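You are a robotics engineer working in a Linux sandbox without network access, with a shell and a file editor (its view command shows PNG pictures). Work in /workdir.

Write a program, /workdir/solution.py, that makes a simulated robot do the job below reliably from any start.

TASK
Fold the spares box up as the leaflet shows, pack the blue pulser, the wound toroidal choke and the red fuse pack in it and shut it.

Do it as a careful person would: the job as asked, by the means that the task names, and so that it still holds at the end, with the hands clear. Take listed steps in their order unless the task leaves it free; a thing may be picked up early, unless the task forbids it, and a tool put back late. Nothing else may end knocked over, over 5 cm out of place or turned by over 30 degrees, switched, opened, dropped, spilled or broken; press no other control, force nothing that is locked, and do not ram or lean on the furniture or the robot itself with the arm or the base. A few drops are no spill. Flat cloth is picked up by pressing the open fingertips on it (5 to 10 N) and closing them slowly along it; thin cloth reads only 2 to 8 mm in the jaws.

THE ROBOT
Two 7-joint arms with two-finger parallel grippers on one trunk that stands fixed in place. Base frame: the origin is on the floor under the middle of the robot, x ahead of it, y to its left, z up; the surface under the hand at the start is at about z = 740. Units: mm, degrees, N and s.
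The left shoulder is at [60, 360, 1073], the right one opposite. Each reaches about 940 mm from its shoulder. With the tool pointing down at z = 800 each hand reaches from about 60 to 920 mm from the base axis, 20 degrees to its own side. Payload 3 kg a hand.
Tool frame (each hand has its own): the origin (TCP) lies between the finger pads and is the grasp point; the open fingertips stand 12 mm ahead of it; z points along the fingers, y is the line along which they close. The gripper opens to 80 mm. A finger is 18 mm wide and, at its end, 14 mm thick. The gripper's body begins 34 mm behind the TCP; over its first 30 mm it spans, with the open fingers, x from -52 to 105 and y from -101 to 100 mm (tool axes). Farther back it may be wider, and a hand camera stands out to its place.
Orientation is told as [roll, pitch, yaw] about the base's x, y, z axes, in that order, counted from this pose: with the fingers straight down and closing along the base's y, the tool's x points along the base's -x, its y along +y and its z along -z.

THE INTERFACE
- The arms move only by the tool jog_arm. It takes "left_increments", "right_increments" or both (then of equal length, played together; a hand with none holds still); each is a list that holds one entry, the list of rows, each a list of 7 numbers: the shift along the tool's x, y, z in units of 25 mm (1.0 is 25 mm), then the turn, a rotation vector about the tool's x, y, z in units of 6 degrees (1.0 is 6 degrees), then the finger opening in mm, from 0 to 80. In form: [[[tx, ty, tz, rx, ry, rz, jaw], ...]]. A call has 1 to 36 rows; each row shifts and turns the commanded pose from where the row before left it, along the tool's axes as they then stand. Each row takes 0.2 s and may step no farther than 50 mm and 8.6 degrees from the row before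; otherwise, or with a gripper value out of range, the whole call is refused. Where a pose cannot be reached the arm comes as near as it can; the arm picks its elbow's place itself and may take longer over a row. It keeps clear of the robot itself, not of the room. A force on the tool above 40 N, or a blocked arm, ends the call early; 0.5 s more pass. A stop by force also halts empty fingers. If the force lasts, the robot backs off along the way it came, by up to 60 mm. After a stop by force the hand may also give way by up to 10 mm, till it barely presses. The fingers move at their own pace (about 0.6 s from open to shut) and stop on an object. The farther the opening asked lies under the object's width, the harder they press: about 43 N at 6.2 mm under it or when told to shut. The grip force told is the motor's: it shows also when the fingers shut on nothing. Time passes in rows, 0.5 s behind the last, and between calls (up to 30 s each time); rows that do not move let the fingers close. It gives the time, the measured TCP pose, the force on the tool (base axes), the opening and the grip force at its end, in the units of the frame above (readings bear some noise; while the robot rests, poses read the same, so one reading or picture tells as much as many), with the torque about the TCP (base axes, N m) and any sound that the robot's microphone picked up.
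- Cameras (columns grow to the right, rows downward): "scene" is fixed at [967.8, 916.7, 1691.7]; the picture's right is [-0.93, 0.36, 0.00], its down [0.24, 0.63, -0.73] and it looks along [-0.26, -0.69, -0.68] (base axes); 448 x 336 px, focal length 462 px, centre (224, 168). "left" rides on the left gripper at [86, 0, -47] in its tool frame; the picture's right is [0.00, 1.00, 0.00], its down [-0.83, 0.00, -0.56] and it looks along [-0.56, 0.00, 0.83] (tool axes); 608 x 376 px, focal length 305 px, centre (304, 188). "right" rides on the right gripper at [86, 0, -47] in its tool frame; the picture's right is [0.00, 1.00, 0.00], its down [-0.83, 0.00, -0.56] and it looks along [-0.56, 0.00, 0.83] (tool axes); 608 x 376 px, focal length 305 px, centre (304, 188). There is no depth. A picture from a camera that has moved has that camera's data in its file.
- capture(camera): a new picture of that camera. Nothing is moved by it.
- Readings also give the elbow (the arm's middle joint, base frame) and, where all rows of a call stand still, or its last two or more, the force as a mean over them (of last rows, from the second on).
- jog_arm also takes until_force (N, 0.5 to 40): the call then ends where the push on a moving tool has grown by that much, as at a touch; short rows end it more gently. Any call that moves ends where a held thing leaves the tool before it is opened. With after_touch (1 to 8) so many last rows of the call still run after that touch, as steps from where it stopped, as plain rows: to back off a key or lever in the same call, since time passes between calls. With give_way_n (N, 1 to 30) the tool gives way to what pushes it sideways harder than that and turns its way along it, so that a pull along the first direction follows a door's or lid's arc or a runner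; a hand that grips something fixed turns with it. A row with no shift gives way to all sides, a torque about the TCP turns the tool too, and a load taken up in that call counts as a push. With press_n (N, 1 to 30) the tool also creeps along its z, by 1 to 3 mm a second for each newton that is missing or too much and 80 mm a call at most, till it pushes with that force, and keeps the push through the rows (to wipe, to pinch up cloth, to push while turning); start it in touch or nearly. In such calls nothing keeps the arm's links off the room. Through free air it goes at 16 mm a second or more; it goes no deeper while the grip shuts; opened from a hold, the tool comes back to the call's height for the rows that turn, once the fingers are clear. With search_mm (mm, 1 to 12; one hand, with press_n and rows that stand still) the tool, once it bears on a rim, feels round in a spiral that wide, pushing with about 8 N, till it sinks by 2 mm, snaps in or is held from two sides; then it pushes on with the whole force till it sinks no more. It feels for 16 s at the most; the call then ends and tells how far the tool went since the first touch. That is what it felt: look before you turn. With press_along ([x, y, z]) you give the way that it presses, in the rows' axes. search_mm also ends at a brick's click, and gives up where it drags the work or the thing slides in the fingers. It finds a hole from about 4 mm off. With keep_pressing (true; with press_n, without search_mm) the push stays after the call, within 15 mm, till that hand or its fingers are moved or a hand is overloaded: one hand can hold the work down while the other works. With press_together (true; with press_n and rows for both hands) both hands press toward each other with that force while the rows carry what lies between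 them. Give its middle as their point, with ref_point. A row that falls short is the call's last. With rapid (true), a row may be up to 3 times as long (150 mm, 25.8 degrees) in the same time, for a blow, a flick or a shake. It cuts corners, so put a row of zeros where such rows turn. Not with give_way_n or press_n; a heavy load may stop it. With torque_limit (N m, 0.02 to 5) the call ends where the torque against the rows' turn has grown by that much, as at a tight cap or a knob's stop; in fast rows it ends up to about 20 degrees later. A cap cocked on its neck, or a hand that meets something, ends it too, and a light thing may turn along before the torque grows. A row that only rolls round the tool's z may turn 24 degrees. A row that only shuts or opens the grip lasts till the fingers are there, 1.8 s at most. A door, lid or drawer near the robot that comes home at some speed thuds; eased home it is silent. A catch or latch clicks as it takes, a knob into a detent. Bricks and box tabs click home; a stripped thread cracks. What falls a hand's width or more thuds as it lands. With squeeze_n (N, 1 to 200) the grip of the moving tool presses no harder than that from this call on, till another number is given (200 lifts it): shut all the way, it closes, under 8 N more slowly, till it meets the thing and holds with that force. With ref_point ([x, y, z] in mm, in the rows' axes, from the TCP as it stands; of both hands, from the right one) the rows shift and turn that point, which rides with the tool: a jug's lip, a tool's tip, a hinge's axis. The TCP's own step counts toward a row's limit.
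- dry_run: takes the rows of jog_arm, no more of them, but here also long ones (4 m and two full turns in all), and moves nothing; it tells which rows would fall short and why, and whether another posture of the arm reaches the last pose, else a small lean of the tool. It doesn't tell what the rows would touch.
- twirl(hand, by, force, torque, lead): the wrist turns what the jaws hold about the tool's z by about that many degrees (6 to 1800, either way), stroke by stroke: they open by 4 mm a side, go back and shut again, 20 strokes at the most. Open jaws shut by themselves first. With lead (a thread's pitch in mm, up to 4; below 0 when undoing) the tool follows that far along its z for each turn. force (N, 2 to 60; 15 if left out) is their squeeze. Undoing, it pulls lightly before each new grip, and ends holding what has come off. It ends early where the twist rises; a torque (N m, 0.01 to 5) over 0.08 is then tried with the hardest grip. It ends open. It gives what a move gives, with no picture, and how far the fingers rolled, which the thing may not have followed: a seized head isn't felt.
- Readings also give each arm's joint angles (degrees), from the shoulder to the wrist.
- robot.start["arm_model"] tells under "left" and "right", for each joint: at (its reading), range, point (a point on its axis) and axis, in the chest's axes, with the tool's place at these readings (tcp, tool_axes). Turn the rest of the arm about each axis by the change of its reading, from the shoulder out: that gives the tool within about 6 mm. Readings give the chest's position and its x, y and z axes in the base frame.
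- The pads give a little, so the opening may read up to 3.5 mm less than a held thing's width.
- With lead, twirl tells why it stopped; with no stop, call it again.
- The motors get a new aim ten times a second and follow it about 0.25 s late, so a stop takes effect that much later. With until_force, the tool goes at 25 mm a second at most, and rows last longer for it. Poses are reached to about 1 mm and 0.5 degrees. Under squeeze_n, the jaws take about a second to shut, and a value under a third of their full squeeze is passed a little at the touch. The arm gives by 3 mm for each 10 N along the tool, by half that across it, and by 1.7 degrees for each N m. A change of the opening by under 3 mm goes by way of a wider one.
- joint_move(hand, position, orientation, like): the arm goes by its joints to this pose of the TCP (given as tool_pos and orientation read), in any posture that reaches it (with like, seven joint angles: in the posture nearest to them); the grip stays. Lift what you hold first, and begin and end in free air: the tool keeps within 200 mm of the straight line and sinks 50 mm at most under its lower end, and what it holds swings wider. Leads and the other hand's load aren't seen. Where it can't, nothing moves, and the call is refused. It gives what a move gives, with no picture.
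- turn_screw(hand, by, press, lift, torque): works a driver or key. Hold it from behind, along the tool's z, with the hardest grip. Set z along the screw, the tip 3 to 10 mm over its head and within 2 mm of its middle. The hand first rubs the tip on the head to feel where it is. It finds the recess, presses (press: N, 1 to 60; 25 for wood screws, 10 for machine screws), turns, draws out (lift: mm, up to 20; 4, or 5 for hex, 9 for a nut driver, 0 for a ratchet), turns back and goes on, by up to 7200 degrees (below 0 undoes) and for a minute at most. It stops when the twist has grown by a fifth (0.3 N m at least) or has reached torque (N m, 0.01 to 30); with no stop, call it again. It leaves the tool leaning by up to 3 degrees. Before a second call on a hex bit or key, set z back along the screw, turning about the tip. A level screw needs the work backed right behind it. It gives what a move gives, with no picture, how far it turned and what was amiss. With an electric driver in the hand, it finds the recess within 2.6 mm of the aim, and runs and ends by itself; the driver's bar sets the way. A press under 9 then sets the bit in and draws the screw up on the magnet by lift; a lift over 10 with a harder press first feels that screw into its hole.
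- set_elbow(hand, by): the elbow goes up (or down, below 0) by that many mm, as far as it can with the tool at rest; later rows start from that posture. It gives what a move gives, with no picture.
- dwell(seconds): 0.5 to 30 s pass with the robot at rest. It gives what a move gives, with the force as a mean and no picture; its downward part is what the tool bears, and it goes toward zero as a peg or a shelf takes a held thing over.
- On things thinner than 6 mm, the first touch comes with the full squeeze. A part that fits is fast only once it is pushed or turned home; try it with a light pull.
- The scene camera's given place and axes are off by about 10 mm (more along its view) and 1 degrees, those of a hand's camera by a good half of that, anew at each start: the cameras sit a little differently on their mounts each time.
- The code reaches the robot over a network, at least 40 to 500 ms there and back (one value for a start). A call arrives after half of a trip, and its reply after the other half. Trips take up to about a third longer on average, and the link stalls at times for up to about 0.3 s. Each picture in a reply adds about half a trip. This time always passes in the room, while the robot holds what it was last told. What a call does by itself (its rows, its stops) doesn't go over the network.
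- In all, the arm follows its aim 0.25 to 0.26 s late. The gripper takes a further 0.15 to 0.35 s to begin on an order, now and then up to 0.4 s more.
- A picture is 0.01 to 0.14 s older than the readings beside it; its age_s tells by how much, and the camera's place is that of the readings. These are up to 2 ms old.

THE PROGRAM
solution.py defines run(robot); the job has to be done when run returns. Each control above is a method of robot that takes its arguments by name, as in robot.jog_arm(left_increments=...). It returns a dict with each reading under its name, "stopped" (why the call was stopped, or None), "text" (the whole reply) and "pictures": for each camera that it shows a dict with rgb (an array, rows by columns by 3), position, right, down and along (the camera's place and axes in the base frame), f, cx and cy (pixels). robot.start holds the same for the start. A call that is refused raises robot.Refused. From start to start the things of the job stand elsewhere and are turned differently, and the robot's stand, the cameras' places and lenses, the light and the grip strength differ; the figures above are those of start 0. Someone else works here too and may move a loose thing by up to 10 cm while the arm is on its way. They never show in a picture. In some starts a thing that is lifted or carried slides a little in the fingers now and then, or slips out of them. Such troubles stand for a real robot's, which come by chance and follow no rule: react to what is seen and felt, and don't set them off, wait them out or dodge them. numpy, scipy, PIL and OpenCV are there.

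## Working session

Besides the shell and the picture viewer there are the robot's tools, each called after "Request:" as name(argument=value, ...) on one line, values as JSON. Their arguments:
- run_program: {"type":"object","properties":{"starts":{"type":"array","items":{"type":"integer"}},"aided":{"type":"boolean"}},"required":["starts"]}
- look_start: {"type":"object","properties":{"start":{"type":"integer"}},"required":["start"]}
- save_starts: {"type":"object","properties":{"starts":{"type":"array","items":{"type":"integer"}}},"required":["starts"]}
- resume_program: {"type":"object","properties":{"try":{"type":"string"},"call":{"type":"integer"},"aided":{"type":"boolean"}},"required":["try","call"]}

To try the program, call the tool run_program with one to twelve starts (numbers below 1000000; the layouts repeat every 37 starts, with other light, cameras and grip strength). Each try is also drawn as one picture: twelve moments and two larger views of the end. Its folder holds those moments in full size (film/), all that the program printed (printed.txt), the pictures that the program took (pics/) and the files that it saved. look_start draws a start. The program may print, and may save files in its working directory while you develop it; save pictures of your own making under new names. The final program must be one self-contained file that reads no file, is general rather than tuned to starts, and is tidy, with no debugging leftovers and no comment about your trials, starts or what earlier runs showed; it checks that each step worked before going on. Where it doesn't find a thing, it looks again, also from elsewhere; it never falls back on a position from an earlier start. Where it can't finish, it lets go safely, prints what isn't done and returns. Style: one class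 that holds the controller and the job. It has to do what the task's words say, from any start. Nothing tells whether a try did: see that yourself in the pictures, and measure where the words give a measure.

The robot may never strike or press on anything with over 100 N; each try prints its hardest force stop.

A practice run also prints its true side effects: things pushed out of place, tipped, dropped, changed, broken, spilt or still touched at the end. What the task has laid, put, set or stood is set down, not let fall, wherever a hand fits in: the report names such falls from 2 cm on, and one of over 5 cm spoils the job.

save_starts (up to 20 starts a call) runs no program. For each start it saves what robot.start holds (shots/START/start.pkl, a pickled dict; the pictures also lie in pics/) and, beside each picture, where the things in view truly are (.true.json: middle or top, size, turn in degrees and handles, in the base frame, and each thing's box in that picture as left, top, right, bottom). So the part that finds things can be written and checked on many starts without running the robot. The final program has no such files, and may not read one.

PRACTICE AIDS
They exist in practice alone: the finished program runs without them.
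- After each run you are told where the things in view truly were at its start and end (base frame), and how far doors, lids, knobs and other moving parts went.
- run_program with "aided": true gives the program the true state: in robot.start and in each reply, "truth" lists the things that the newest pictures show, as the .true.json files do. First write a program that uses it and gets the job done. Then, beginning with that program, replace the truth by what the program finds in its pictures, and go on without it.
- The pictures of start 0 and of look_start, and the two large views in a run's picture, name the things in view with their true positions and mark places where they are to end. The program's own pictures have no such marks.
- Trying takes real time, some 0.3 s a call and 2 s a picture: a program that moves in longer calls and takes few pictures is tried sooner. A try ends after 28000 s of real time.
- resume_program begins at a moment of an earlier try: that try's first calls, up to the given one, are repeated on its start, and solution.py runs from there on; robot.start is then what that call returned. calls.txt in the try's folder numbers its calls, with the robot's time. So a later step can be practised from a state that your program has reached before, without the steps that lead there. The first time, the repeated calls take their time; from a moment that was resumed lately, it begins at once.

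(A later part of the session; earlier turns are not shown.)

Request:
run_program(starts=[32,17,20,22,35,19,29,3], aided=true)

```text
start 32: the program ran to its end; ended at 649 s after 300 calls; force stops 2, the hardest at 40 N; side effects: none; picture: runs/089_start32/film.png
truly, at the start (base frame, mm): spares box middle [547.0, 3.0, 741.0], turned -16.0 degrees; blue pulser middle [688.0, -129.0, 750.0], turned -130.0 degrees; spares box inside top [547.0, 4.0, 743.0], turned -16.0 degrees; wound toroidal choke middle [794.0, 117.0, 750.0], turned -22.0 degrees; red fuse pack middle [556.0, -258.0, 750.0], turned 1.0 degrees; spares box lid middle [603.0, 196.0, 741.0], turned to -0.0 degrees (shut 90.0, open 0.0); spares box left lid wing middle [512.0, 226.0, 741.0], turned to 0.0 degrees (shut 90.0, open 0.0); spares box back wall middle [576.0, 102.0, 741.0], turned to -0.0 degrees (shut 90.0, open 0.0); spares box left back ear middle [474.0, 131.0, 741.0], turned to 0.0 degrees (shut 90.0, open 0.0); spares box lid flap middle [629.0, 286.0, 741.0], turned to 0.0 degrees (shut 90.0, open 0.0); spares box right lid wing middle [696.0, 172.0, 741.0], turned to 0.0 degrees (shut 90.0, open 0.0); spares box right back ear middle [677.0, 72.0, 741.0], turned to 0.0 degrees (shut 90.0, open 0.0); leaflet middle [855.0, -192.0, 873.0], turned -135.0 degrees; spares box right front ear middle [619.0, -128.0, 741.0], turned to -0.0 degrees (shut 90.0, open 0.0); spares box inner wall middle [503.0, -149.0, 741.0], turned to 0.0 degrees (shut 90.0, open 0.0); spares box left side middle [445.0, 32.0, 741.0], turned to 0.0 degrees (shut 90.0, open 0.0)
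truly, at the end (base frame, mm): spares box middle [533.0, -88.0, 741.0], turned -20.0 degrees; spares box wall top middle [507.0, -159.0, 790.0], turned to 78.3 degrees (shut 90.0, open 0.0); spares box lid middle [535.0, -81.0, 789.0], turned to 93.0 degrees (shut 90.0, open 0.0); spares box lid flap middle [510.0, -152.0, 769.0], turned to 86.7 degrees (shut 90.0, open 0.0); spares box inner wall middle [508.0, -156.0, 767.0], turned to 100.7 degrees (shut 90.0, open 0.0); spares box front wall middle [506.0, -162.0, 766.0], turned to 89.5 degrees (shut 90.0, open 0.0); spares box left side middle [456.0, -60.0, 766.0], turned to 89.3 degrees (shut 90.0, open 0.0); spares box right side middle [610.0, -115.0, 766.0], turned to 89.6 degrees (shut 90.0, open 0.0); spares box back wall middle [560.0, -12.0, 766.0], turned to 87.4 degrees (shut 90.0, open 0.0); leaflet middle [855.0, -192.0, 873.0], turned -135.0 degrees
truly, parts that move: spares box lid turns from 90 (shut) to 0 (open) degrees: -0 at the start, -0.9 to 93 on the way, 93 at the end; spares box left lid wing turns from 90 (shut) to 0 (open) degrees: 0 at the start, 0 to 172 on the way, 98.1 at the end; spares box back wall turns from 90 (shut) to 0 (open) degrees: -0 at the start, -0.9 to 90.5 on the way, 87.4 at the end; spares box left back ear turns from 90 (shut) to 0 (open) degrees: 0 at the start, -47.2 to 93.5 on the way, 89.6 at the end; spares box lid flap turns from 90 (shut) to 0 (open) degrees: 0 at the start, 0 to 104.7 on the way, 86.7 at the end; spares box right lid wing turns from 90 (shut) to 0 (open) degrees: 0 at the start, 0 to 170.5 on the way, 97.5 at the end; spares box right back ear turns from 90 (shut) to 0 (open) degrees: 0 at the start, -31.2 to 94.6 on the way, 90 at the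 end; spares box right front ear turns from 90 (shut) to 0 (open) degrees: -0 at the start, -31.2 to 90.6 on the way, 89.6 at the end

start 17: the program ran to its end; ended at 696 s after 313 calls; force stops 6, the hardest at 52 N; side effects: none; picture: runs/089_start17/film.png
truly, at the start (base frame, mm): spares box middle [503.0, 60.0, 741.0], turned -24.0 degrees; blue pulser middle [933.0, 292.0, 750.0], turned -18.0 degrees; spares box inside top [503.0, 62.0, 743.0], turned -24.0 degrees; wound toroidal choke middle [752.0, 45.0, 750.0], turned -107.0 degrees; red fuse pack middle [605.0, -214.0, 750.0], turned 125.0 degrees; spares box right front ear middle [556.0, -79.0, 741.0], turned to -0.0 degrees (shut 90.0, open 0.0); spares box inner wall middle [438.0, -83.0, 741.0], turned to -0.0 degrees (shut 90.0, open 0.0); spares box wall top middle [449.0, -59.0, 741.0], turned to -0.0 degrees (shut 90.0, open 0.0); spares box front wall middle [460.0, -34.0, 741.0], turned to -0.0 degrees (shut 90.0, open 0.0); spares box right side middle [599.0, 17.0, 741.0], turned to 0.0 degrees (shut 90.0, open 0.0); spares box lid middle [585.0, 244.0, 741.0], turned to -0.0 degrees (shut 90.0, open 0.0); spares box lid flap middle [623.0, 329.0, 741.0], turned to 0.0 degrees (shut 90.0, open 0.0); spares box right lid wing middle [673.0, 208.0, 741.0], turned to 0.0 degrees (shut 90.0, open 0.0); spares box left lid wing middle [499.0, 286.0, 741.0], turned to 0.0 degrees (shut 90.0, open 0.0); spares box left front ear middle [363.0, 8.0, 741.0], turned to -0.0 degrees (shut 90.0, open 0.0); spares box back wall middle [545.0, 155.0, 741.0], turned to -0.0 degrees (shut 90.0, open 0.0)
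truly, at the end (base frame, mm): spares box middle [483.0, -29.0, 741.0], turned -24.0 degrees; blue pulser middle [486.0, -71.0, 753.0], turned -114.0 degrees; spares box inside top [484.0, -28.0, 743.0], turned -24.0 degrees; wound toroidal choke middle [525.0, -1.0, 753.0], turned -114.0 degrees; red fuse pack middle [455.0, -1.0, 753.0], turned -23.0 degrees; spares box lid flap middle [506.0, 22.0, 937.0], turned to 25.9 degrees (shut 90.0, open 0.0); spares box lid middle [519.0, 52.0, 851.0], turned to 53.4 degrees (shut 90.0, open 0.0); spares box right lid wing middle [579.0, 5.0, 849.0], turned to 98.5 degrees (shut 90.0, open 0.0); spares box left lid wing middle [444.0, 65.0, 849.0], turned to 98.8 degrees (shut 90.0, open 0.0); spares box wall top middle [452.0, -99.0, 790.0], turned to 76.6 degrees (shut 90.0, open 0.0); spares box inner wall middle [454.0, -95.0, 767.0], turned to 102.3 degrees (shut 90.0, open 0.0); spares box front wall middle [451.0, -102.0, 766.0], turned to 89.6 degrees (shut 90.0, open 0.0); spares box right side middle [557.0, -62.0, 766.0], turned to 91.6 degrees (shut 90.0, open 0.0); spares box left side middle [409.0, 3.0, 766.0], turned to 91.6 degrees (shut 90.0, open 0.0); spares box back wall middle [521.0, 56.0, 761.0], turned to 52.0 degrees (shut 90.0, open 0.0); spares box left back ear middle [465.0, 62.0, 765.0], turned to 88.3 degrees (shut 90.0, open 0.0)
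truly, parts that move: spares box right front ear turns from 90 (shut) to 0 (open) degrees: -0 at the start, -56.5 to 93.2 on the way, 89.6 at the end; spares box inner wall turns from 90 (shut) to 0 (open) degrees: -0 at the start, -0 to 132.4 on the way, 102.3 at the end; spares box wall top turns from 90 (shut) to 0 (open) degrees: -0 at the start, -0 to 83.4 on the way, 76.6 at the end; spares box front wall turns from 90 (shut) to 0 (open) degrees: -0 at the start, -0.1 to 90.7 on the way, 89.6 at the end; spares box right side turns from 90 (shut) to 0 (open) degrees: 0 at the start, 0 to 155.5 on the way, 91.6 at the end; spares box lid turns from 90 (shut) to 0 (open) degrees: -0 at the start, -0.6 to 89.2 on the way, 53.4 at the end; spares box lid flap turns from 90 (shut) to 0 (open) degrees: 0 at the start, -0.4 to 94.9 on the way, 25.9 at the end; spares box right lid wing turns from 90 (shut) to 0 (open) degrees: 0 at the start, 0 to 171.6 on the way, 98.5 at the end

start 20: the program ran to its end; ended at 767 s after 348 calls; force stops 13, the hardest at 50 N; side effects: none; picture: runs/089_start20/film.png
truly, at the start (base frame, mm): spares box middle [504.0, -36.0, 741.0], turned -112.0 degrees; blue pulser middle [821.0, -183.0, 750.0], turned 78.0 degrees; spares box inside top [506.0, -37.0, 743.0], turned -112.0 degrees; wound toroidal choke middle [586.0, -227.0, 750.0], turned -120.0 degrees; red fuse pack middle [439.0, -223.0, 750.0], turned -123.0 degrees; leaflet middle [607.0, -408.0, 873.0], turned 174.0 degrees; spares box left back ear middle [640.0, 22.0, 741.0], turned to 0.0 degrees (shut 90.0, open 0.0); spares box left side middle [545.0, 62.0, 741.0], turned to 0.0 degrees (shut 90.0, open 0.0); spares box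 left lid wing middle [730.0, -26.0, 741.0], turned to 0.0 degrees (shut 90.0, open 0.0); spares box right back ear middle [559.0, -173.0, 741.0], turned to 0.0 degrees (shut 90.0, open 0.0); spares box right side middle [464.0, -134.0, 741.0], turned to 0.0 degrees (shut 90.0, open 0.0); spares box back wall middle [600.0, -75.0, 741.0], turned to -0.0 degrees (shut 90.0, open 0.0); spares box left front ear middle [448.0, 102.0, 741.0], turned to -0.0 degrees (shut 90.0, open 0.0); spares box right front ear middle [367.0, -93.0, 741.0], turned to -0.0 degrees (shut 90.0, open 0.0); spares box lid middle [690.0, -113.0, 741.0], turned to 0.0 degrees (shut 90.0, open 0.0); spares box right lid wing middle [657.0, -202.0, 741.0], turned to 0.0 degrees (shut 90.0, open 0.0)
truly, at the end (base frame, mm): spares box middle [476.0, -28.0, 741.0], turned -110.0 degrees; blue pulser middle [467.0, -3.0, 753.0], turned 160.0 degrees; spares box inside top [478.0, -28.0, 743.0], turned -110.0 degrees; wound toroidal choke middle [516.0, -16.0, 753.0], turned 163.0 degrees; red fuse pack middle [476.0, -69.0, 753.0], turned -110.0 degrees; spares box lid flap middle [677.0, -101.0, 900.0], turned to 41.3 degrees (shut 90.0, open 0.0); spares box right lid wing middle [597.0, -151.0, 837.0], turned to 99.4 degrees (shut 90.0, open 0.0); spares box lid middle [633.0, -85.0, 823.0], turned to 21.3 degrees (shut 90.0, open 0.0); spares box left lid wing middle [647.0, -12.0, 837.0], turned to 98.7 degrees (shut 90.0, open 0.0); spares box wall top middle [405.0, -2.0, 790.0], turned to 78.9 degrees (shut 90.0, open 0.0); spares box inner wall middle [408.0, -3.0, 767.0], turned to 100.1 degrees (shut 90.0, open 0.0); spares box front wall middle [401.0, -1.0, 766.0], turned to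 89.5 degrees (shut 90.0, open 0.0); spares box right back ear middle [530.0, -105.0, 765.0], turned to 87.5 degrees (shut 90.0, open 0.0); spares box left side middle [504.0, 48.0, 766.0], turned to 91.6 degrees (shut 90.0, open 0.0); spares box back wall middle [570.0, -62.0, 753.0], turned to 29.6 degrees (shut 90.0, open 0.0); spares box left back ear middle [567.0, -4.0, 765.0], turned to 87.5 degrees (shut 90.0, open 0.0)
truly, parts that move: spares box left back ear turns from 90 (shut) to 0 (open) degrees: 0 at the start, -57.2 to 92.5 on the way, 87.5 at the end; spares box left side turns from 90 (shut) to 0 (open) degrees: 0 at the start, 0 to 154.5 on the way, 91.6 at the end; spares box left lid wing turns from 90 (shut) to 0 (open) degrees: 0 at the start, 0 to 172 on the way, 98.7 at the end; spares box right back ear turns from 90 (shut) to 0 (open) degrees: 0 at the start, -46.1 to 105.6 on the way, 87.5 at the end; spares box right side turns from 90 (shut) to 0 (open) degrees: 0 at the start, 0 to 151.4 on the way, 91.6 at the end; spares box back wall turns from 90 (shut) to 0 (open) degrees: -0 at the start, -6.8 to 71.6 on the way, 29.6 at the end; spares box left front ear turns from 90 (shut) to 0 (open) degrees: -0 at the start, -57.3 to 90.2 on the way, 89.6 at the end; spares box right front ear turns from 90 (shut) to 0 (open) degrees: -0 at the start, -46.2 to 90.2 on the way, 89.6 at the end

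start 22: the program ran to its end; ended at 614 s after 272 calls; force stops 0; side effects: none; picture: runs/089_start22/film.png
truly, at the start (base frame, mm): spares box middle [417.0, 5.0, 741.0], turned -65.0 degrees; blue pulser middle [834.0, -250.0, 750.0], turned 176.0 degrees; spares box inside top [418.0, 6.0, 743.0], turned -65.0 degrees; wound toroidal choke middle [573.0, -161.0, 750.0], turned 178.0 degrees; red fuse pack middle [294.0, -193.0, 750.0], turned -1.0 degrees; leaflet middle [508.0, -371.0, 873.0], turned 179.0 degrees; spares box back wall middle [510.0, 50.0, 741.0], turned to -0.0 degrees (shut 90.0, open 0.0); spares box left back ear middle [464.0, 145.0, 741.0], turned to 0.0 degrees (shut 90.0, open 0.0); spares box left side middle [372.0, 101.0, 741.0], turned to 0.0 degrees (shut 90.0, open 0.0); spares box lid middle [599.0, 92.0, 741.0], turned to -0.0 degrees (shut 90.0, open 0.0); spares box right back ear middle [555.0, -46.0, 741.0], turned to 0.0 degrees (shut 90.0, open 0.0); spares box left lid wing middle [561.0, 179.0, 741.0], turned to 0.0 degrees (shut 90.0, open 0.0); spares box right side middle [462.0, -90.0, 741.0], turned to -0.0 degrees (shut 90.0, open 0.0); spares box right lid wing middle [642.0, 7.0, 741.0], turned to 0.0 degrees (shut 90.0, open 0.0); spares box front wall middle [324.0, -39.0, 741.0], turned to -0.0 degrees (shut 90.0, open 0.0); spares box left front ear middle [277.0, 56.0, 741.0], turned to -0.0 degrees (shut 90.0, open 0.0)
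truly, at the end (base frame, mm): spares box middle [432.0, 5.0, 741.0], turned -63.0 degrees; spares box lid middle [438.0, 8.0, 789.0], turned to 93.1 degrees (shut 90.0, open 0.0); spares box wall top middle [364.0, -30.0, 790.0], turned to 83.6 degrees (shut 90.0, open 0.0); spares box lid flap middle [372.0, -26.0, 768.0], turned to 86.5 degrees (shut 90.0, open 0.0); spares box left lid wing middle [401.0, 73.0, 770.0], turned to 98.5 degrees (shut 90.0, open 0.0); spares box inner wall middle [368.0, -28.0, 767.0], turned to 95.5 degrees (shut 90.0, open 0.0); spares box front wall middle [361.0, -31.0, 766.0], turned to 89.4 degrees (shut 90.0, open 0.0); spares box left side middle [394.0, 78.0, 766.0], turned to 89.3 degrees (shut 90.0, open 0.0); spares box right side middle [469.0, -67.0, 766.0], turned to 89.7 degrees (shut 90.0, open 0.0); spares box back wall middle [503.0, 42.0, 766.0], turned to 87.4 degrees (shut 90.0, open 0.0); leaflet middle [508.0, -371.0, 873.0], turned 179.0 degrees
truly, parts that move: spares box back wall turns from 90 (shut) to 0 (open) degrees: -0 at the start, -1.3 to 90.5 on the way, 87.4 at the end; spares box left back ear turns from 90 (shut) to 0 (open) degrees: 0 at the start, -55.9 to 92.4 on the way, 89.4 at the end; spares box left side turns from 90 (shut) to 0 (open) degrees: 0 at the start, 0 to 154.1 on the way, 89.3 at the end; spares box lid turns from 90 (shut) to 0 (open) degrees: -0 at the start, -0.4 to 93.1 on the way, 93.1 at the end; spares box right back ear turns from 90 (shut) to 0 (open) degrees: 0 at the start, -60.5 to 91.2 on the way, 89.4 at the end; spares box left lid wing turns from 90 (shut) to 0 (open) degrees: 0 at the start, 0 to 172 on the way, 98.5 at the end; spares box right side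 turns from 90 (shut) to 0 (open) degrees: -0 at the start, -0 to 155.6 on the way, 89.7 at the end; spares box right lid wing turns from 90 (shut) to 0 (open) degrees: 0 at the start, 0 to 172 on the way, 98.4 at the end

start 35: the program ran to its end; ended at 680 s after 291 calls; force stops 0; side effects: none; picture: runs/089_start35/film.png
truly, at the start (base frame, mm): spares box middle [564.0, -86.0, 741.0], turned 68.0 degrees; blue pulser middle [800.0, -240.0, 750.0], turned -124.0 degrees; spares box inside top [562.0, -85.0, 743.0], turned 68.0 degrees; wound toroidal choke middle [384.0, -225.0, 750.0], turned -16.0 degrees; red fuse pack middle [494.0, -259.0, 750.0], turned 123.0 degrees; leaflet middle [556.0, -417.0, 873.0], turned -176.0 degrees; spares box right lid wing middle [411.0, 80.0, 741.0], turned to 0.0 degrees (shut 90.0, open 0.0); spares box lid middle [378.0, -9.0, 741.0], turned to 0.0 degrees (shut 90.0, open 0.0); spares box right back ear middle [509.0, 51.0, 741.0], turned to 0.0 degrees (shut 90.0, open 0.0); spares box back wall middle [468.0, -47.0, 741.0], turned to -0.0 degrees (shut 90.0, open 0.0); spares box lid flap middle [291.0, 26.0, 741.0], turned to -0.0 degrees (shut 90.0, open 0.0); spares box left lid wing middle [338.0, -96.0, 741.0], turned to 0.0 degrees (shut 90.0, open 0.0); spares box left back ear middle [429.0, -144.0, 741.0], turned to 0.0 degrees (shut 90.0, open 0.0); spares box right side middle [604.0, 12.0, 741.0], turned to 0.0 degrees (shut 90.0, open 0.0); spares box left front ear middle [620.0, -224.0, 741.0], turned to -0.0 degrees (shut 90.0, open 0.0); spares box left side middle [523.0, -184.0, 741.0], turned to -0.0 degrees (shut 90.0, open 0.0)
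truly, at the end (base frame, mm): spares box middle [646.0, -117.0, 741.0], turned 67.0 degrees; spares box lid middle [638.0, -114.0, 802.0], turned to 83.3 degrees (shut 90.0, open 0.0); spares box lid flap middle [708.0, -143.0, 796.0], turned to 91.8 degrees (shut 90.0, open 0.0); spares box wall top middle [716.0, -147.0, 790.0], turned to 76.9 degrees (shut 90.0, open 0.0); spares box right lid wing middle [673.0, -48.0, 785.0], turned to 99.3 degrees (shut 90.0, open 0.0); spares box back wall middle [572.0, -86.0, 766.0], turned to 86.5 degrees (shut 90.0, open 0.0); spares box front wall middle [719.0, -148.0, 766.0], turned to 89.6 degrees (shut 90.0, open 0.0); spares box right side middle [679.0, -42.0, 766.0], turned to 89.1 degrees (shut 90.0, open 0.0); spares box left lid wing middle [615.0, -184.0, 785.0], turned to 98.8 degrees (shut 90.0, open 0.0); spares box inner wall middle [713.0, -146.0, 767.0], turned to 102.0 degrees (shut 90.0, open 0.0); spares box left side middle [614.0, -192.0, 766.0], turned to 90.1 degrees (shut 90.0, open 0.0); leaflet middle [556.0, -417.0, 873.0], turned -176.0 degrees; strike ring middle [1040.0, -170.0, 755.0], turned 180.0 degrees; small toroid middle [972.0, -5.0, 757.0], turned 180.0 degrees; ring rest middle [1040.0, -170.0, 745.0], turned 180.0 degrees
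truly, parts that move: spares box right lid wing turns from 90 (shut) to 0 (open) degrees: 0 at the start, 0 to 172 on the way, 99.3 at the end; spares box lid turns from 90 (shut) to 0 (open) degrees: 0 at the start, -0.3 to 84 on the way, 83.3 at the end; spares box right back ear turns from 90 (shut) to 0 (open) degrees: 0 at the start, -31.5 to 90.1 on the way, 89.3 at the end; spares box back wall turns from 90 (shut) to 0 (open) degrees: -0 at the start, -1.2 to 90.5 on the way, 86.5 at the end; spares box lid flap turns from 90 (shut) to 0 (open) degrees: -0 at the start, -0 to 132.3 on the way, 91.8 at the end; spares box left lid wing turns from 90 (shut) to 0 (open) degrees: 0 at the start, 0 to 172 on the way, 98.8 at the end; spares box left back ear turns from 90 (shut) to 0 (open) degrees: 0 at the start, -59.9 to 90 on the way, 90 at the end; spares box right side turns from 90 (shut) to 0 (open) degrees: 0 at the start, 0 to 147.8 on the way, 89.1 at the end

start 19: the program ran to its end; ended at 510 s after 219 calls; force stops 1, the hardest at 40 N; side effects: none; picture: runs/089_start19/film.png
truly, at the start (base frame, mm): spares box middle [517.0, -79.0, 741.0], turned -102.0 degrees; blue pulser middle [907.0, -284.0, 750.0], turned -36.0 degrees; spares box inside top [518.0, -80.0, 743.0], turned -102.0 degrees; wound toroidal choke middle [746.0, -296.0, 750.0], turned -26.0 degrees; red fuse pack middle [328.0, -269.0, 750.0], turned 66.0 degrees; leaflet middle [541.0, -489.0, 873.0], turned -173.0 degrees; spares box left back ear middle [639.0, 2.0, 741.0], turned to 0.0 degrees (shut 90.0, open 0.0); spares box left side middle [539.0, 24.0, 741.0], turned to -0.0 degrees (shut 90.0, open 0.0); spares box back wall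 middle [618.0, -101.0, 741.0], turned to -0.0 degrees (shut 90.0, open 0.0); spares box left lid wing middle [737.0, -29.0, 741.0], turned to 0.0 degrees (shut 90.0, open 0.0); spares box right front ear middle [392.0, -160.0, 741.0], turned to -0.0 degrees (shut 90.0, open 0.0); spares box right side middle [494.0, -183.0, 741.0], turned to 0.0 degrees (shut 90.0, open 0.0); spares box lid middle [713.0, -122.0, 741.0], turned to 0.0 degrees (shut 90.0, open 0.0); spares box left front ear middle [437.0, 46.0, 741.0], turned to -0.0 degrees (shut 90.0, open 0.0); spares box front wall middle [416.0, -57.0, 741.0], turned to -0.0 degrees (shut 90.0, open 0.0); spares box right back ear middle [595.0, -204.0, 741.0], turned to 0.0 degrees (shut 90.0, open 0.0)
truly, at the end (base frame, mm): spares box middle [349.0, -46.0, 741.0], turned -101.0 degrees; blue pulser middle [907.0, -284.0, 750.0], turned -36.0 degrees; spares box inside top [351.0, -46.0, 743.0], turned -101.0 degrees; wound toroidal choke middle [746.0, -296.0, 750.0], turned -26.0 degrees; red fuse pack middle [328.0, -269.0, 750.0], turned 66.0 degrees; spares box wall top middle [275.0, -31.0, 790.0], turned to 83.2 degrees (shut 90.0, open 0.0); spares box inner wall middle [278.0, -32.0, 767.0], turned to 95.9 degrees (shut 90.0, open 0.0); spares box front wall middle [271.0, -31.0, 766.0], turned to 89.4 degrees (shut 90.0, open 0.0); spares box right side middle [334.0, -126.0, 766.0], turned to 89.7 degrees (shut 90.0, open 0.0); spares box left side middle [365.0, 34.0, 766.0], turned to 89.7 degrees (shut 90.0, open 0.0); spares box right back ear middle [415.0, -114.0, 766.0], turned to 85.5 degrees (shut 90.0, open 0.0); spares box left back ear middle [436.0, -7.0, 766.0], turned to 85.4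 degrees (shut 90.0, open 0.0); spares box right lid wing middle [499.0, -150.0, 833.0], turned to 98.5 degrees (shut 90.0, open 0.0); spares box back wall middle [446.0, -64.0, 756.0], turned to 38.0 degrees (shut 90.0, open 0.0); spares box left lid wing middle [527.0, -5.0, 833.0], turned to 99.0 degrees (shut 90.0, open 0.0); spares box lid middle [522.0, -79.0, 817.0], turned to 0.1 degrees (shut 90.0, open 0.0)
truly, parts that move: spares box left back ear turns from 90 (shut) to 0 (open) degrees: 0 at the start, -50.1 to 91.3 on the way, 85.4 at the end; spares box left side turns from 90 (shut) to 0 (open) degrees: -0 at the start, -0 to 152.5 on the way, 89.7 at the end; spares box back wall turns from 90 (shut) to 0 (open) degrees: -0 at the start, -1.7 to 38 on the way, 38 at the end; spares box left lid wing turns from 90 (shut) to 0 (open) degrees: 0 at the start, 0 to 172 on the way, 99 at the end; spares box right front ear turns from 90 (shut) to 0 (open) degrees: -0 at the start, -55.1 to 90.1 on the way, 89.6 at the end; spares box right side turns from 90 (shut) to 0 (open) degrees: 0 at the start, 0 to 153.8 on the way, 89.7 at the end; spares box lid turns from 90 (shut) to 0 (open) degrees: 0 at the start, -0.9 to 9.4 on the way, 0.1 at the end; spares box left front ear turns from 90 (shut) to 0 (open) degrees: -0 at the start, -50.2 to 90.2 on the way, 89.6 at the end

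start 29: the program ran to its end; ended at 683 s after 302 calls; force stops 4, the hardest at 40 N; side effects: none; picture: runs/089_start29/film.png
truly, at the start (base frame, mm): spares box middle [605.0, 80.0, 741.0], turned -15.0 degrees; blue pulser middle [843.0, 30.0, 750.0], turned -132.0 degrees; spares box inside top [605.0, 82.0, 743.0], turned -15.0 degrees; wound toroidal choke middle [772.0, -35.0, 750.0], turned -105.0 degrees; red fuse pack middle [463.0, -132.0, 750.0], turned -49.0 degrees; spares box left back ear middle [529.0, 206.0, 741.0], turned to 0.0 degrees (shut 90.0, open 0.0); spares box left side middle [503.0, 107.0, 741.0], turned to 0.0 degrees (shut 90.0, open 0.0); spares box back wall middle [631.0, 180.0, 741.0], turned to -0.0 degrees (shut 90.0, open 0.0); spares box left lid wing middle [564.0, 302.0, 741.0], turned to 0.0 degrees (shut 90.0, open 0.0); spares box lid middle [655.0, 275.0, 741.0], turned to -0.0 degrees (shut 90.0, open 0.0); spares box inner wall middle [565.0, -72.0, 741.0], turned to 0.0 degrees (shut 90.0, open 0.0); spares box wall top middle [572.0, -46.0, 741.0], turned to -0.0 degrees (shut 90.0, open 0.0); spares box left front ear middle [476.0, 5.0, 741.0], turned to -0.0 degrees (shut 90.0, open 0.0); spares box front wall middle [579.0, -20.0, 741.0], turned to -0.0 degrees (shut 90.0, open 0.0); spares box right back ear middle [733.0, 153.0, 741.0], turned to 0.0 degrees (shut 90.0, open 0.0); leaflet middle [833.0, -201.0, 873.0], turned -138.0 degrees
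truly, at the end (base frame, mm): spares box middle [591.0, -36.0, 741.0], turned -18.0 degrees; spares box lid middle [593.0, -29.0, 789.0], turned to 92.6 degrees (shut 90.0, open 0.0); spares box wall top middle [568.0, -108.0, 790.0], turned to 75.5 degrees (shut 90.0, open 0.0); spares box lid flap middle [570.0, -100.0, 770.0], turned to 87.0 degrees (shut 90.0, open 0.0); spares box left lid wing middle [521.0, -9.0, 771.0], turned to 97.9 degrees (shut 90.0, open 0.0); spares box inner wall middle [569.0, -104.0, 768.0], turned to 103.3 degrees (shut 90.0, open 0.0); spares box front wall middle [567.0, -111.0, 766.0], turned to 89.6 degrees (shut 90.0, open 0.0); spares box left side middle [513.0, -11.0, 766.0], turned to 89.2 degrees (shut 90.0, open 0.0); spares box right lid wing middle [663.0, -54.0, 771.0], turned to 97.7 degrees (shut 90.0, open 0.0); spares box right side middle [669.0, -60.0, 766.0], turned to 89.7 degrees (shut 90.0, open 0.0); spares box back wall middle [615.0, 41.0, 766.0], turned to 87.4 degrees (shut 90.0, open 0.0); leaflet middle [833.0, -201.0, 873.0], turned -138.0 degrees
truly, parts that move: spares box left back ear turns from 90 (shut) to 0 (open) degrees: 0 at the start, -39.3 to 92.7 on the way, 89.6 at the end; spares box left side turns from 90 (shut) to 0 (open) degrees: 0 at the start, 0 to 149.7 on the way, 89.2 at the end; spares box back wall turns from 90 (shut) to 0 (open) degrees: -0 at the start, -1 to 90.5 on the way, 87.4 at the end; spares box left lid wing turns from 90 (shut) to 0 (open) degrees: 0 at the start, 0 to 172 on the way, 97.9 at the end; spares box lid turns from 90 (shut) to 0 (open) degrees: -0 at the start, -0.9 to 92.6 on the way, 92.6 at the end; spares box inner wall turns from 90 (shut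) to 0 (open) degrees: 0 at the start, 0 to 133.9 on the way, 103.3 at the end; spares box wall top turns from 90 (shut) to 0 (open) degrees: -0 at the start, -0 to 81.5 on the way, 75.5 at the end; spares box left front ear turns from 90 (shut) to 0 (open) degrees: -0 at the start, -39.3 to 93.3 on the way, 89.6 at the end

start 3: the program ran to its end; ended at 595 s after 284 calls; force stops 3, the hardest at 40 N; side effects: none; picture: runs/089_start3/film.png
truly, at the start (base frame, mm): spares box middle [572.0, 82.0, 741.0], turned -59.0 degrees; blue pulser middle [883.0, 85.0, 750.0], turned -49.0 degrees; spares box inside top [574.0, 83.0, 743.0], turned -59.0 degrees; wound toroidal choke middle [775.0, -5.0, 750.0], turned -177.0 degrees; red fuse pack middle [513.0, -185.0, 750.0], turned 100.0 degrees; spares box left back ear middle [605.0, 226.0, 741.0], turned to 0.0 degrees (shut 90.0, open 0.0); spares box left lid wing middle [697.0, 270.0, 741.0], turned to 0.0 degrees (shut 90.0, open 0.0); spares box left side middle [517.0, 173.0, 741.0], turned to 0.0 degrees (shut 90.0, open 0.0); spares box back wall middle [660.0, 136.0, 741.0], turned to -0.0 degrees (shut 90.0, open 0.0); spares box lid middle [744.0, 187.0, 741.0], turned to 0.0 degrees (shut 90.0, open 0.0); small toroid middle [832.0, 401.0, 757.0], turned -135.0 degrees; spares box lid flap middle [824.0, 235.0, 741.0], turned to 0.0 degrees (shut 90.0, open 0.0); spares box left front ear middle [428.0, 118.0, 741.0], turned to -0.0 degrees (shut 90.0, open 0.0); spares box right front ear middle [537.0, -62.0, 741.0], turned to -0.0 degrees (shut 90.0, open 0.0); spares box right lid wing middle [796.0, 107.0, 741.0], turned to 0.0 degrees (shut 90.0, open 0.0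); leaflet middle [902.0, -110.0, 873.0], turned -135.0 degrees
truly, at the end (base frame, mm): spares box middle [531.0, 41.0, 741.0], turned -58.0 degrees; spares box lid middle [537.0, 44.0, 790.0], turned to 91.7 degrees (shut 90.0, open 0.0); spares box wall top middle [467.0, 0.0, 790.0], turned to 75.8 degrees (shut 90.0, open 0.0); spares box left lid wing middle [494.0, 105.0, 772.0], turned to 98.3 degrees (shut 90.0, open 0.0); spares box lid flap middle [474.0, 4.0, 771.0], turned to 88.0 degrees (shut 90.0, open 0.0); spares box front wall middle [464.0, -2.0, 766.0], turned to 89.6 degrees (shut 90.0, open 0.0); spares box inner wall middle [470.0, 2.0, 767.0], turned to 103.1 degrees (shut 90.0, open 0.0); spares box left side middle [487.0, 110.0, 766.0], turned to 89.1 degrees (shut 90.0, open 0.0); spares box right lid wing middle [574.0, -20.0, 772.0], turned to 98.6 degrees (shut 90.0, open 0.0); spares box back wall middle [599.0, 84.0, 766.0], turned to 87.9 degrees (shut 90.0, open 0.0); spares box right side middle [575.0, -28.0, 766.0], turned to 89.7 degrees (shut 90.0, open 0.0); leaflet middle [902.0, -110.0, 873.0], turned -135.0 degrees
truly, parts that move: spares box left back ear turns from 90 (shut) to 0 (open) degrees: 0 at the start, -21.4 to 93.7 on the way, 89.4 at the end; spares box left lid wing turns from 90 (shut) to 0 (open) degrees: 0 at the start, -0.1 to 171.7 on the way, 98.3 at the end; spares box left side turns from 90 (shut) to 0 (open) degrees: 0 at the start, 0 to 136.5 on the way, 89.1 at the end; spares box back wall turns from 90 (shut) to 0 (open) degrees: -0 at the start, -0.9 to 90.5 on the way, 87.9 at the end; spares box lid turns from 90 (shut) to 0 (open) degrees: 0 at the start, -0.4 to 91.7 on the way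, 91.7 at the end; spares box lid flap turns from 90 (shut) to 0 (open) degrees: 0 at the start, 0 to 130.2 on the way, 88 at the end; spares box left front ear turns from 90 (shut) to 0 (open) degrees: -0 at the start, -21.4 to 90.2 on the way, 89.6 at the end; spares box right front ear turns from 90 (shut) to 0 (open) degrees: -0 at the start, -51.9 to 90.2 on the way, 89.6 at the end
```

```bash
cd /workdir; dev/S 089
```

```text
== 089_start17
  #6 part // pulser True [6. 8. -6.1] least0.45
  #100 fit // q0.84 err[0.3 0.1 -0.3] FW30/44
  #173 raise_lid t436 A[-45.7 94.2 209.2] F[-1 1 2] w3 | box=[-1 -6]-1t1 RS=90 RB=88 LID=12 FL=25 // left hand out of reach, : row 19 (row 19: the arm would meet the other arm; short by 11.0 mm and 1.0 degrees)
  left q[-18. 4. 51. 133. -30. 51. 27.] e[146. 322. 1383.] right q[16. 34. 21. 125. 72. 2. -103.] e[284. -267. 1292.]
  #179 part // pulser True [5.6 6.7 -2.2] least0.86
  #205 part // pulser True [4.4 8. -0.2] least0.6
  #263 shut_lid t586 B[27.2 -87. 77.8] F[-1 0 1] w30 | box=[-1 -8]1t0 LID=73 FL=79 // stopped in row 10 (left hand): the arm was blocked (arm near the other arm)
  left q[46. 21. -12. 129. 59. 42. -131.] e[206. 234. 1338.] right q[-1. 24. 40. 140. 58. -3. -89.] e[249. -310. 1335.]
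  shutting the lid: a hand was stopped
  #269 fit // q0.75 err[1.2 0.5 0.2] BW34/90 LID66/40 LW109/99 FL92/62
  #288 fit // q0.79 err[0.1 -0.6 0.3] BW39/75 LID65/52 LW110/98 FL97/24
  #296 shut_lid t657 A[-19.7 2.3 132. ] F[1 1 3] w40 | box=[4 -39]2t0 LB=93 LW=103 RW=102 // stopped in row 5 (left hand): th
  #297 shut_lid t659 A[-19.4 -2.3 126.3] F[0 0 2] w40 B[26.2 -144.6 87.2] F[1 -1 -1] w30 | box=[6 -51]2t0 LB=90 BW=65 LW=101 // stopped in row 6 (left hand): th
  #298 shut_lid t661 A[-22.1 -12.1 112.2] F[0 0 2] w40 B[26.3 -142.9 87.5] F[1 1 -1] w30 | box=[6 -70]2t0 RW=100 // stopped in row 7 (left hand): th
  shutting the lid: a hand was stopped
  #304 fit // q0.61 err[24.4 53.4 1.4] BW80/52
  #310 fit // q0.80 err[0.5 -0.7 -0. ] RW107/98
  Not done: shutting the lid, and all that follows it.
  end LS92 RS92 RF89 RB88 LF90 LB88 WT77 IW102 FW91 FL26 LW99 RW98 LID54 BW52
== 089_start19
  #26 fold_panel t66 B[145.2 -0.1 0. ] F[0 0 0] w30 | // stopped in row 10 (right hand):
  #31 fold_panel t82 B[56.8 0.2 17.5] F[10 -1 5] w31 | RS=154 RF=-55 RB=-55 // the right forearm leant on something, up to 4 N
  #183 part // pulser False [4.6 -1.3 5.6] least0.6
  #187 part // pulser False [4.6 -1.3 5.6] least0.45
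  #208 part // pulser False [4.6 -1.3 5.6] least0.45
  #216 part // pulser False [4.6 -1.3 5.6] least0.45
  Not done: finding the blue pulser, and all that follows it.
  end LS91 RS90 RF90 RB86 LF90 LB84 WT83 IW96 FW90 BW38 FL56 LW99 RW99 LID0
== 089_start20
  #120 skim_table t319 A[-130.9 201.7 5.5] F[-2 -1 4] w32 | box=[2 1]-0t0 // stopped in row 3 (right hand): t
  #127 lift_edge t334 A[-132.5 203. 19.8] F[-2 -3 5] w31 | box=[-7 1]-0t0 // stopped in row 7 (right hand): t
  #128 lift_edge t336 A[-132.5 205.9 19.3] F[-1 -1 7] w30 B[40.5 195.7 4.8] F[1 -1 5] w60 | box=[-6 2]-0t0 // stopped in row 6 (right hand): t
  #130 skim_table t338 A[-132.6 207. 19.4] F[-2 0 6] w30 | // stopped in row 2 (right hand): t
  #131 skim_table t345 A[-132.2 202.6 19.7] F[-2 -2 8] w32 B[41.1 197.3 4.9] F[1 -1 4] w60 | // stopped in row 28 (right hand):
  #132 skim_table t347 A[-131.8 205.9 19.5] F[-1 -2 6] w30 B[41.5 197.9 4.8] F[1 -1 6] w60 | box=[-6 3]-0t0 // stopped in row 9 (right hand): t
  folding a wing: a hand was stopped
  #143 skim_table t370 A[-130.4 203.1 5.1] F[-1 0 3] w32 | // stopped in row 6 (right hand): t
  #150 lift_edge t384 A[-133. 201.8 19.4] F[-1 0 3] w30 | box=[-7 3]0t0 // stopped in row 6 (right hand): t
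  #154 skim_table t393 A[-132.4 202.1 5.1] F[1 -1 3] w31 | box=[-8 4]0t0 // stopped in row 4 (right hand): t
  #199 part // pulser False [-11.3 5.7 4.6] least0.6
  #206 part // pulser True [-3.4 -7.6 2.8] least0.6
  #267 part // pulser True [-4. -6.8 -0.5] least0.6
  #284 fit // q0.68 err[-2.1 0.3 0.2] slope259/268
  shutting the lid: a hand was stopped
  Not done: finding the box again, and all that follows it.
  end LS92 RS91 RF90 RB89 LF90 LB89 WT79 IW100 FW90 FL41 LW100 RW100 LID21 BW30
== 089_start22
  #164 part // pulser True [1.5 -8.1 2.2] least0.6
  #176 part // pulser True [7.2 3.9 0.4] least0.6
  #191 travel t490 B[190.9 55.5 67.7] F[0 0 0] w0 | // stopped in row 4 (right hand): the held thing left the tool
  packing the wound toroidal choke: a hand was stopped
  end LS89 RS90 RF90 RB90 LF90 LB90 WT84 IW96 FW89 FL86 LW99 RW99 LID93 BW87
== 089_start29
  #193 fit // q0.53 err[0.3 -0.7 -0.6]
  #302 fit // q0.83 err[-0.7 0.2 -0.1] FL77/87
  end LS90 RS90 RF90 RB85 LF90 LB90 WT77 IW102 FW91 FL87 LW99 RW98 BW86 LID93
== 089_start3
  #36 fold_panel t90 A[-59. 1.1 26.9] F[-1 1 5] w30 | box=[3 3]1t0 LS=136 LF=-4 LB=-5 // stopped in row 25 (right hand):
  #198 part // pulser False [-1.2 -3.6 7.1] least0.6
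  packing the red fuse pack: the grasp missed
  #268 fit // q0.67 err[-2.1 1. 0.2]
  #284 fit // q0.67 err[0.2 0.3 -0.2] FL79/88
  end LS89 RS89 RF90 RB86 LF90 LB90 WT76 IW103 FW91 FL88 LW98 RW99 LID92 BW88
== 089_start32
  #177 fit // q0.71 err[2.6 0. -0.8] FW79/90 LW112/99 slope259/268
  #199 pick t484 B[161.2 0.8 22.6] F[0 1 1] w66 | // stopped in row 3 (right hand): the force on the tool changed by as much as was asked
  packing the blue pulser: a hand was stopped
  #221 part // pulser True [3.7 12.4 0.2] least0.6
  #231 part // choke False [-2.8 -2.3 7. ] least0.6
  #235 part // choke True [-6.9 0.4 -16.3] least0.45
  #278 shut_lid t607 B[26.9 -99.7 84. ] F[1 -3 -2] w30 | FL=70 // right hand out of reach, : row 6 (row 6: the arm would meet the other arm; short by 4.0 mm and 0.0 degrees)
  left q[32. 31. 9. 114. 47. 35. -111.] e[250. 225. 1300.] right q[-104. -28. 126. 138. 86. 38. -118.] e[170. -189. 1332.]
  shutting the lid: a hand could not reach its place
  #284 fit // q0.77 err[0. -1.1 -0.3] FL94/57
  #284 part // pulser True [8.4 14.2 -0.4] least0.86
  end LS89 RS89 RF90 RB90 LF90 LB89 WT78 IW100 FW90 FL87 LW99 RW98 LID93 BW80
== 089_start35
  #163 part // pulser True [-2.6 -14.7 2. ] least0.6
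  #173 part // pulser True [-2.4 -14.2 -1.7] least0.6
  #251 fit // q0.82 err[2.2 2.1 0.3]
  #267 fit // q0.76 err[2. 0.5 0.4] BW78/86 LID94/83 FL79/92
  #271 shut_lid t640 B[27.7 -133.1 26.7] F[-1 0 0] w50 | // right hand out of reach, : row 3 (row 3: the arm is stretched; short by 11.0 mm and 0.0 degrees)
  left q[-113. -40. 150. 103. 28. 22. -1.] e[200. 137. 1267.] right q[4. 78. 15. 33. -2. 90. -147.] e[382. -311. 1056.]
  shutting the lid: a hand could not reach its place
  #277 fit // q0.81 err[1.4 0.4 -0.2] FL82/92
  #282 shut_lid t664 B[26.4 -135.1 25.2] F[0 1 1] w50 | // right hand out of reach, : row 3 (row 3: the arm is stretched; short by 8.0 mm and 0.0 degrees)
  left q[-111. -41. 147. 103. 31. 23. -3.] e[192. 135. 1265.] right q[5. 83. 15. 25. -2. 94. -147.] e[379. -306. 1033.]
  shutting the lid: a hand could not reach its place
  #288 fit // q0.81 err[1.6 0.7 -0.3] FL81/92
  Not done: shutting the lid, and all that follows it.
  end LS90 RS90 RF90 RB90 LF90 LB90 WT77 IW102 FW91 FL92 LW99 RW99 LID84 BW86
```

```bash
cd /workdir && cat dev/G dev/Q; dev/G 089_start35 250 268 200; echo; dev/G 089_start20 284 350 200
```

```text
#!/bin/bash
# G run from to
awk -v a=$2 -v b=$3 '/^#/{n=substr($1,2)+0} n>=a && n<=b' /workdir/runs/$1*/log.txt | sed 's/  */ /g; s/\[ /[/g; s/ \]/]/g; s/ e[lr]=-*[0-9]*//g; s/ flip.=.//g' | cut -c1-${4:-170}
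#!/usr/bin/env python3
import sys,glob,pickle,numpy as np
np.set_printoptions(precision=0,suppress=True,linewidth=200)
for r in map(pickle.loads,pickle.load(open(glob.glob(f'/workdir/runs/{sys.argv[1]}*/records.pkl')[0],'rb'))):
    if int(sys.argv[3])<=r['n']<=int(sys.argv[4]): print(r['n'],np.array(r['q'][sys.argv[2]]).round().astype(int),r['meas'][sys.argv[2]].round().astype(int))
#251 fit // q0.82 err[2.2 2.1 0.3] 
#251 part pulser True [2.1 -1.3 0.1] least0.86
#251 part pack True [2.3 1.9 0.7] least0.86
#252 station t595 A[-26.8 264. 200.5] F[0 1 0] w39 B[24.4 -108.7 198.6] F[0 0 0] w50 | box=[3 1]-0t0
#253 shut_lid t597 A[-26.4 264.5 83.2] F[0 0 0] w39 B[26. -90. 24.5] F[-1 1 0] w50 |
#254 shut_lid t602 A[-25.4 14.7 137.3] F[-1 2 0] w39 | box=[2 -1]-0t1 LB=90 BW=90 LID=38
#255 shut_lid t604 B[25.3 -142.6 85.4] F[-1 0 -2] w30 | box=[2 -4]-0t0 RB=90
#256 shut_lid t606 A[-25.3 -18.9 94.2] F[0 1 0] w39 | box=[4 -9]-1t0 LID=64
#257 shut_lid t609 B[25.9 -75.1 70.4] F[-1 -3 -4] w30 | box=[5 -9]-1t0 LID=62 FL=111
#258 shut_lid t610 B[25.5 -65.7 68.3] F[0 -2 -2] w30 | LID=64 FL=124
#259 shut_lid t613 A[-24.5 -24.7 86.8] F[0 3 8] w40 B[26.3 -67. 62.9] F[-1 -4 -4] w30 | box=[4 -11]-1t0 LID=70 FL=132
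#260 shut_lid t614 A[-25. -27.1 78.1] F[2 1 6] w40 B[25.9 -75.8 59.6] F[-1 -1 -3] w30 | LID=75 FL=127
#261 shut_lid t616 B[24.8 -139.1 61.3] F[0 1 0] w30 | LID=79 FL=95
#262 shut_lid t620 A[-25.6 -30.5 62.8] F[-2 4 14] w40 | LID=84
#263 shut_lid t621 A[-25.9 -30.2 74.9] F[0 1 -1] w40 | BW=86 FL=92
#264 rise t623 A[-25. -30.3 199.] F[0 0 -1] w40 B[26.2 -137.9 198.5] F[0 0 0] w30 |
#267 fit // q0.76 err[2. 0.5 0.4] BW78/86 LID94/83 FL79/92
#268 station t631 A[-26.4 262.5 198.] F[0 1 0] w40 B[25.1 -109.1 199.9] F[0 0 0] w50 | box=[1 2]-0t0

#284 fit // q0.68 err[-2.1 0.3 0.2] slope259/268
#284 part pulser True [-1.3 0.8 -0.3] least0.86
#284 part // choke True [-2.3 5.7 16.8] least0.86
#284 part pack True [-2.1 0.9 0.6] least0.86
#285 travel t662 A[-3.1 0.1 254.5] F[0 0 0] w62 | box=[0 2]-0t0
#286 travel t664 A[-46.2 56.7 257.2] F[0 0 0] w62 | 
#287 travel t667 A[-134.2 168.6 113.4] F[0 0 1] w62 |
#288 travel t668 A[-134.9 168.4 77.9] F[1 0 0] w62 | 
#289 part choke True [-1. -2.9 -2.4] least0.6
#290 travel t669 A[-143.1 173.2 77.6] F[0 1 0] w62 | 
#291 part choke True [-1.9 -2. 0.5] least0.6
#292 travel t670 A[-142.2 173.1 78.5] F[1 0 1] w62 | 
#293 pick t672 A[-141.3 171.7 33.4] F[0 0 1] w62 | 
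#294 pick t674 A[-142.6 172.2 1.2] F[0 -1 0] w62 | 
#295 pick t675 A[-142.5 172.1 1.4] F[0 -1 -1] w41 | 
#296 travel t677 A[-142.4 158.1 66.9] F[0 1 -1] w41 | 
#297 travel t678 A[-142.2 96.9 66.1] F[0 0 -1] w41 | 
#298 travel t680 A[-41.4 54.8 63.9] F[1 -1 1] w41 |
#299 travel t683 A[25.9 39.8 13.1] F[0 -1 0] w41 | 
#300 transfer t685 A[26. 40. 4.9] F[0 0 -1] w41 | 
#301 transfer t688 A[24.7 40.6 73.1] F[0 0 1] w50 | 
#302 part choke True [0.7 1.1 1.3] least0.6
#303 rise t690 A[23.7 40.5 199.1] F[-2 0 1] w50 | 
#306 fit // q0.67 err[-1.9 0. 0.5] 
#307 travel t693 A[-13. 33.2 257.] F[-1 0 0] w50 | box=[1 2]-0t0
#308 travel t695 A[-87.3 19.7 257.8] F[-1 0 0] w50 |
#309 travel t696 A[-164.3 5.4 258.5] F[1 -1 0] w50 |
#310 set_elbow right [62. -15. -36. 140. -15. 61. -15.]
#311 travel t699 A[-183.5 3.7 150.1] F[0 0 1] w50 |
#312 travel t700 A[-185.1 2.5 79.] F[-1 -1 -1] w50 |
#313 part pack True [-1.7 0. 0.3] least0.6
#314 travel t701 A[-184. 4.1 79.] F[-1 0 1] w50 | 
#315 pick t702 A[-191.5 4.3 34.2] F[0 -1 0] w50 | 
#316 pick t704 A[-196.6 -0.4 3.] F[0 1 1] w50 |
#317 pick t706 A[-196.7 0.1 2.3] F[1 0 0] w30 | 
#318 travel t708 A[-158.2 8.4 70.5] F[0 0 0] w30 | 
#319 travel t709 A[-35.7 10.8 72.] F[0 -1 0] w30 |
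#320 travel t711 A[-36.7 12.2 18.8] F[0 1 1] w30 | 
#321 transfer t713 A[-38. 13.5 6.2] F[1 -1 5] w30 | 
#322 transfer t716 A[-38.4 11.7 74.6] F[0 1 0] w40 | 
#323 part // pack True [-0.1 6.9 0.2] least0.6
#324 rise t718 A[-36.8 14.9 196.9] F[0 0 -1] w40 | 
#327 fit // q0.69 err[-1.9 -0.4 0.3] RW108/99
#327 part pack True [-2.3 0.7 0.9] least0.86
#328 station t725 B[26.7 -109.5 200.5] F[-1 0 -1] w50 A[-25.7 261.5 197.4] F[-1 0 -1] w40 |
#329 set_elbow left [-13. -12. 59. 155. -11. 9. 40.]
#330 shut_lid t729 A[-25.4 262.3 84.3] F[1 0 0] w40 B[26.4 -88.9 24.5] F[0 0 0] w50 | FL=43
#331 shut_lid t734 A[-25.5 24.5 149.9] F[0 18 24] w40 | box=[1 -2]-0t2 LS=92 LB=94 LID=62 LW=107 RW=105 FL=41
#332 shut_lid t736 B[24.9 -144.2 86.4] F[0 0 0] w30 | box=[2 -11]-0t0 LB=106 BW=67 LW=109 RW=107
#333 shut_lid t737 A[-23.4 10.6 141.6] F[0 2 7] w40 | box=[2 -18]-1t0 LB=101 LID=60 LW=106 // stopped in row 4 (right hand): t
#334 shut_lid t739 A[-22.9 6.9 140.2] F[0 2 5] w40 B[26.2 -143.3 87.5] F[-1 0 1] w30 | box=[2 -22]-1t0 LB=97 BW=69 LW=104 RW=104 // stopped in row 6 (right hand): t
#335 shut_lid t741 A[-22.9 3.3 137.5] F[0 2 5] w40 B[25.1 -142.5 87.4] F[1 0 1] w30 | box=[1 -24]-1t0 LB=94 BW=71 LW=102 RW=102 // stopped in row 6 (right hand): t
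shutting the lid: a hand was stopped
#336 let_go t743 B[25.2 -142.7 87.4] F[0 0 0] w70 | 
#337 let_go t744 A[-23. 3.1 135.9] F[0 1 0] w70 | LB=89 LID=58 LW=100 RW=100
#338 rise t746 B[26.7 -142.6 200.1] F[-1 0 0] w70 A[-22.5 3.4 199.] F[1 1 0] w70 | box=[1 -25]-1t0 RB=89 BW=60 LID=49 FL=43
#341 fit // q0.39 err[35. -16.6 2.1] FW79/90 BW71/60 LID60/49 LW109/99 slope255/268
#343 station t752 B[63.5 -114.5 261.3] F[-1 0 1] w80 A[-64.1 125.2 258.8] F[0 0 0] w80 | BW=30 LID=21 FL=41
#345 fit // q0.38 err[73.7 -27. 1.1] BW73/30 LID67/21 FL23/41
Not done: finding the box again, and all that follows it.
#346 let_go t764 B[64.9 -168.6 260.8] F[-1 0 1] w80 | box=[2 -78]-1t0
#347 let_go t765 A[-62.2 72. 258.3] F[0 -1 -1] w80 | 
#348 rise t767 B[64.9 -168.6 260.8] F[1 1 0] w80 A[-62.2 72. 258.3] F[0 0 -1] w80 | 
```

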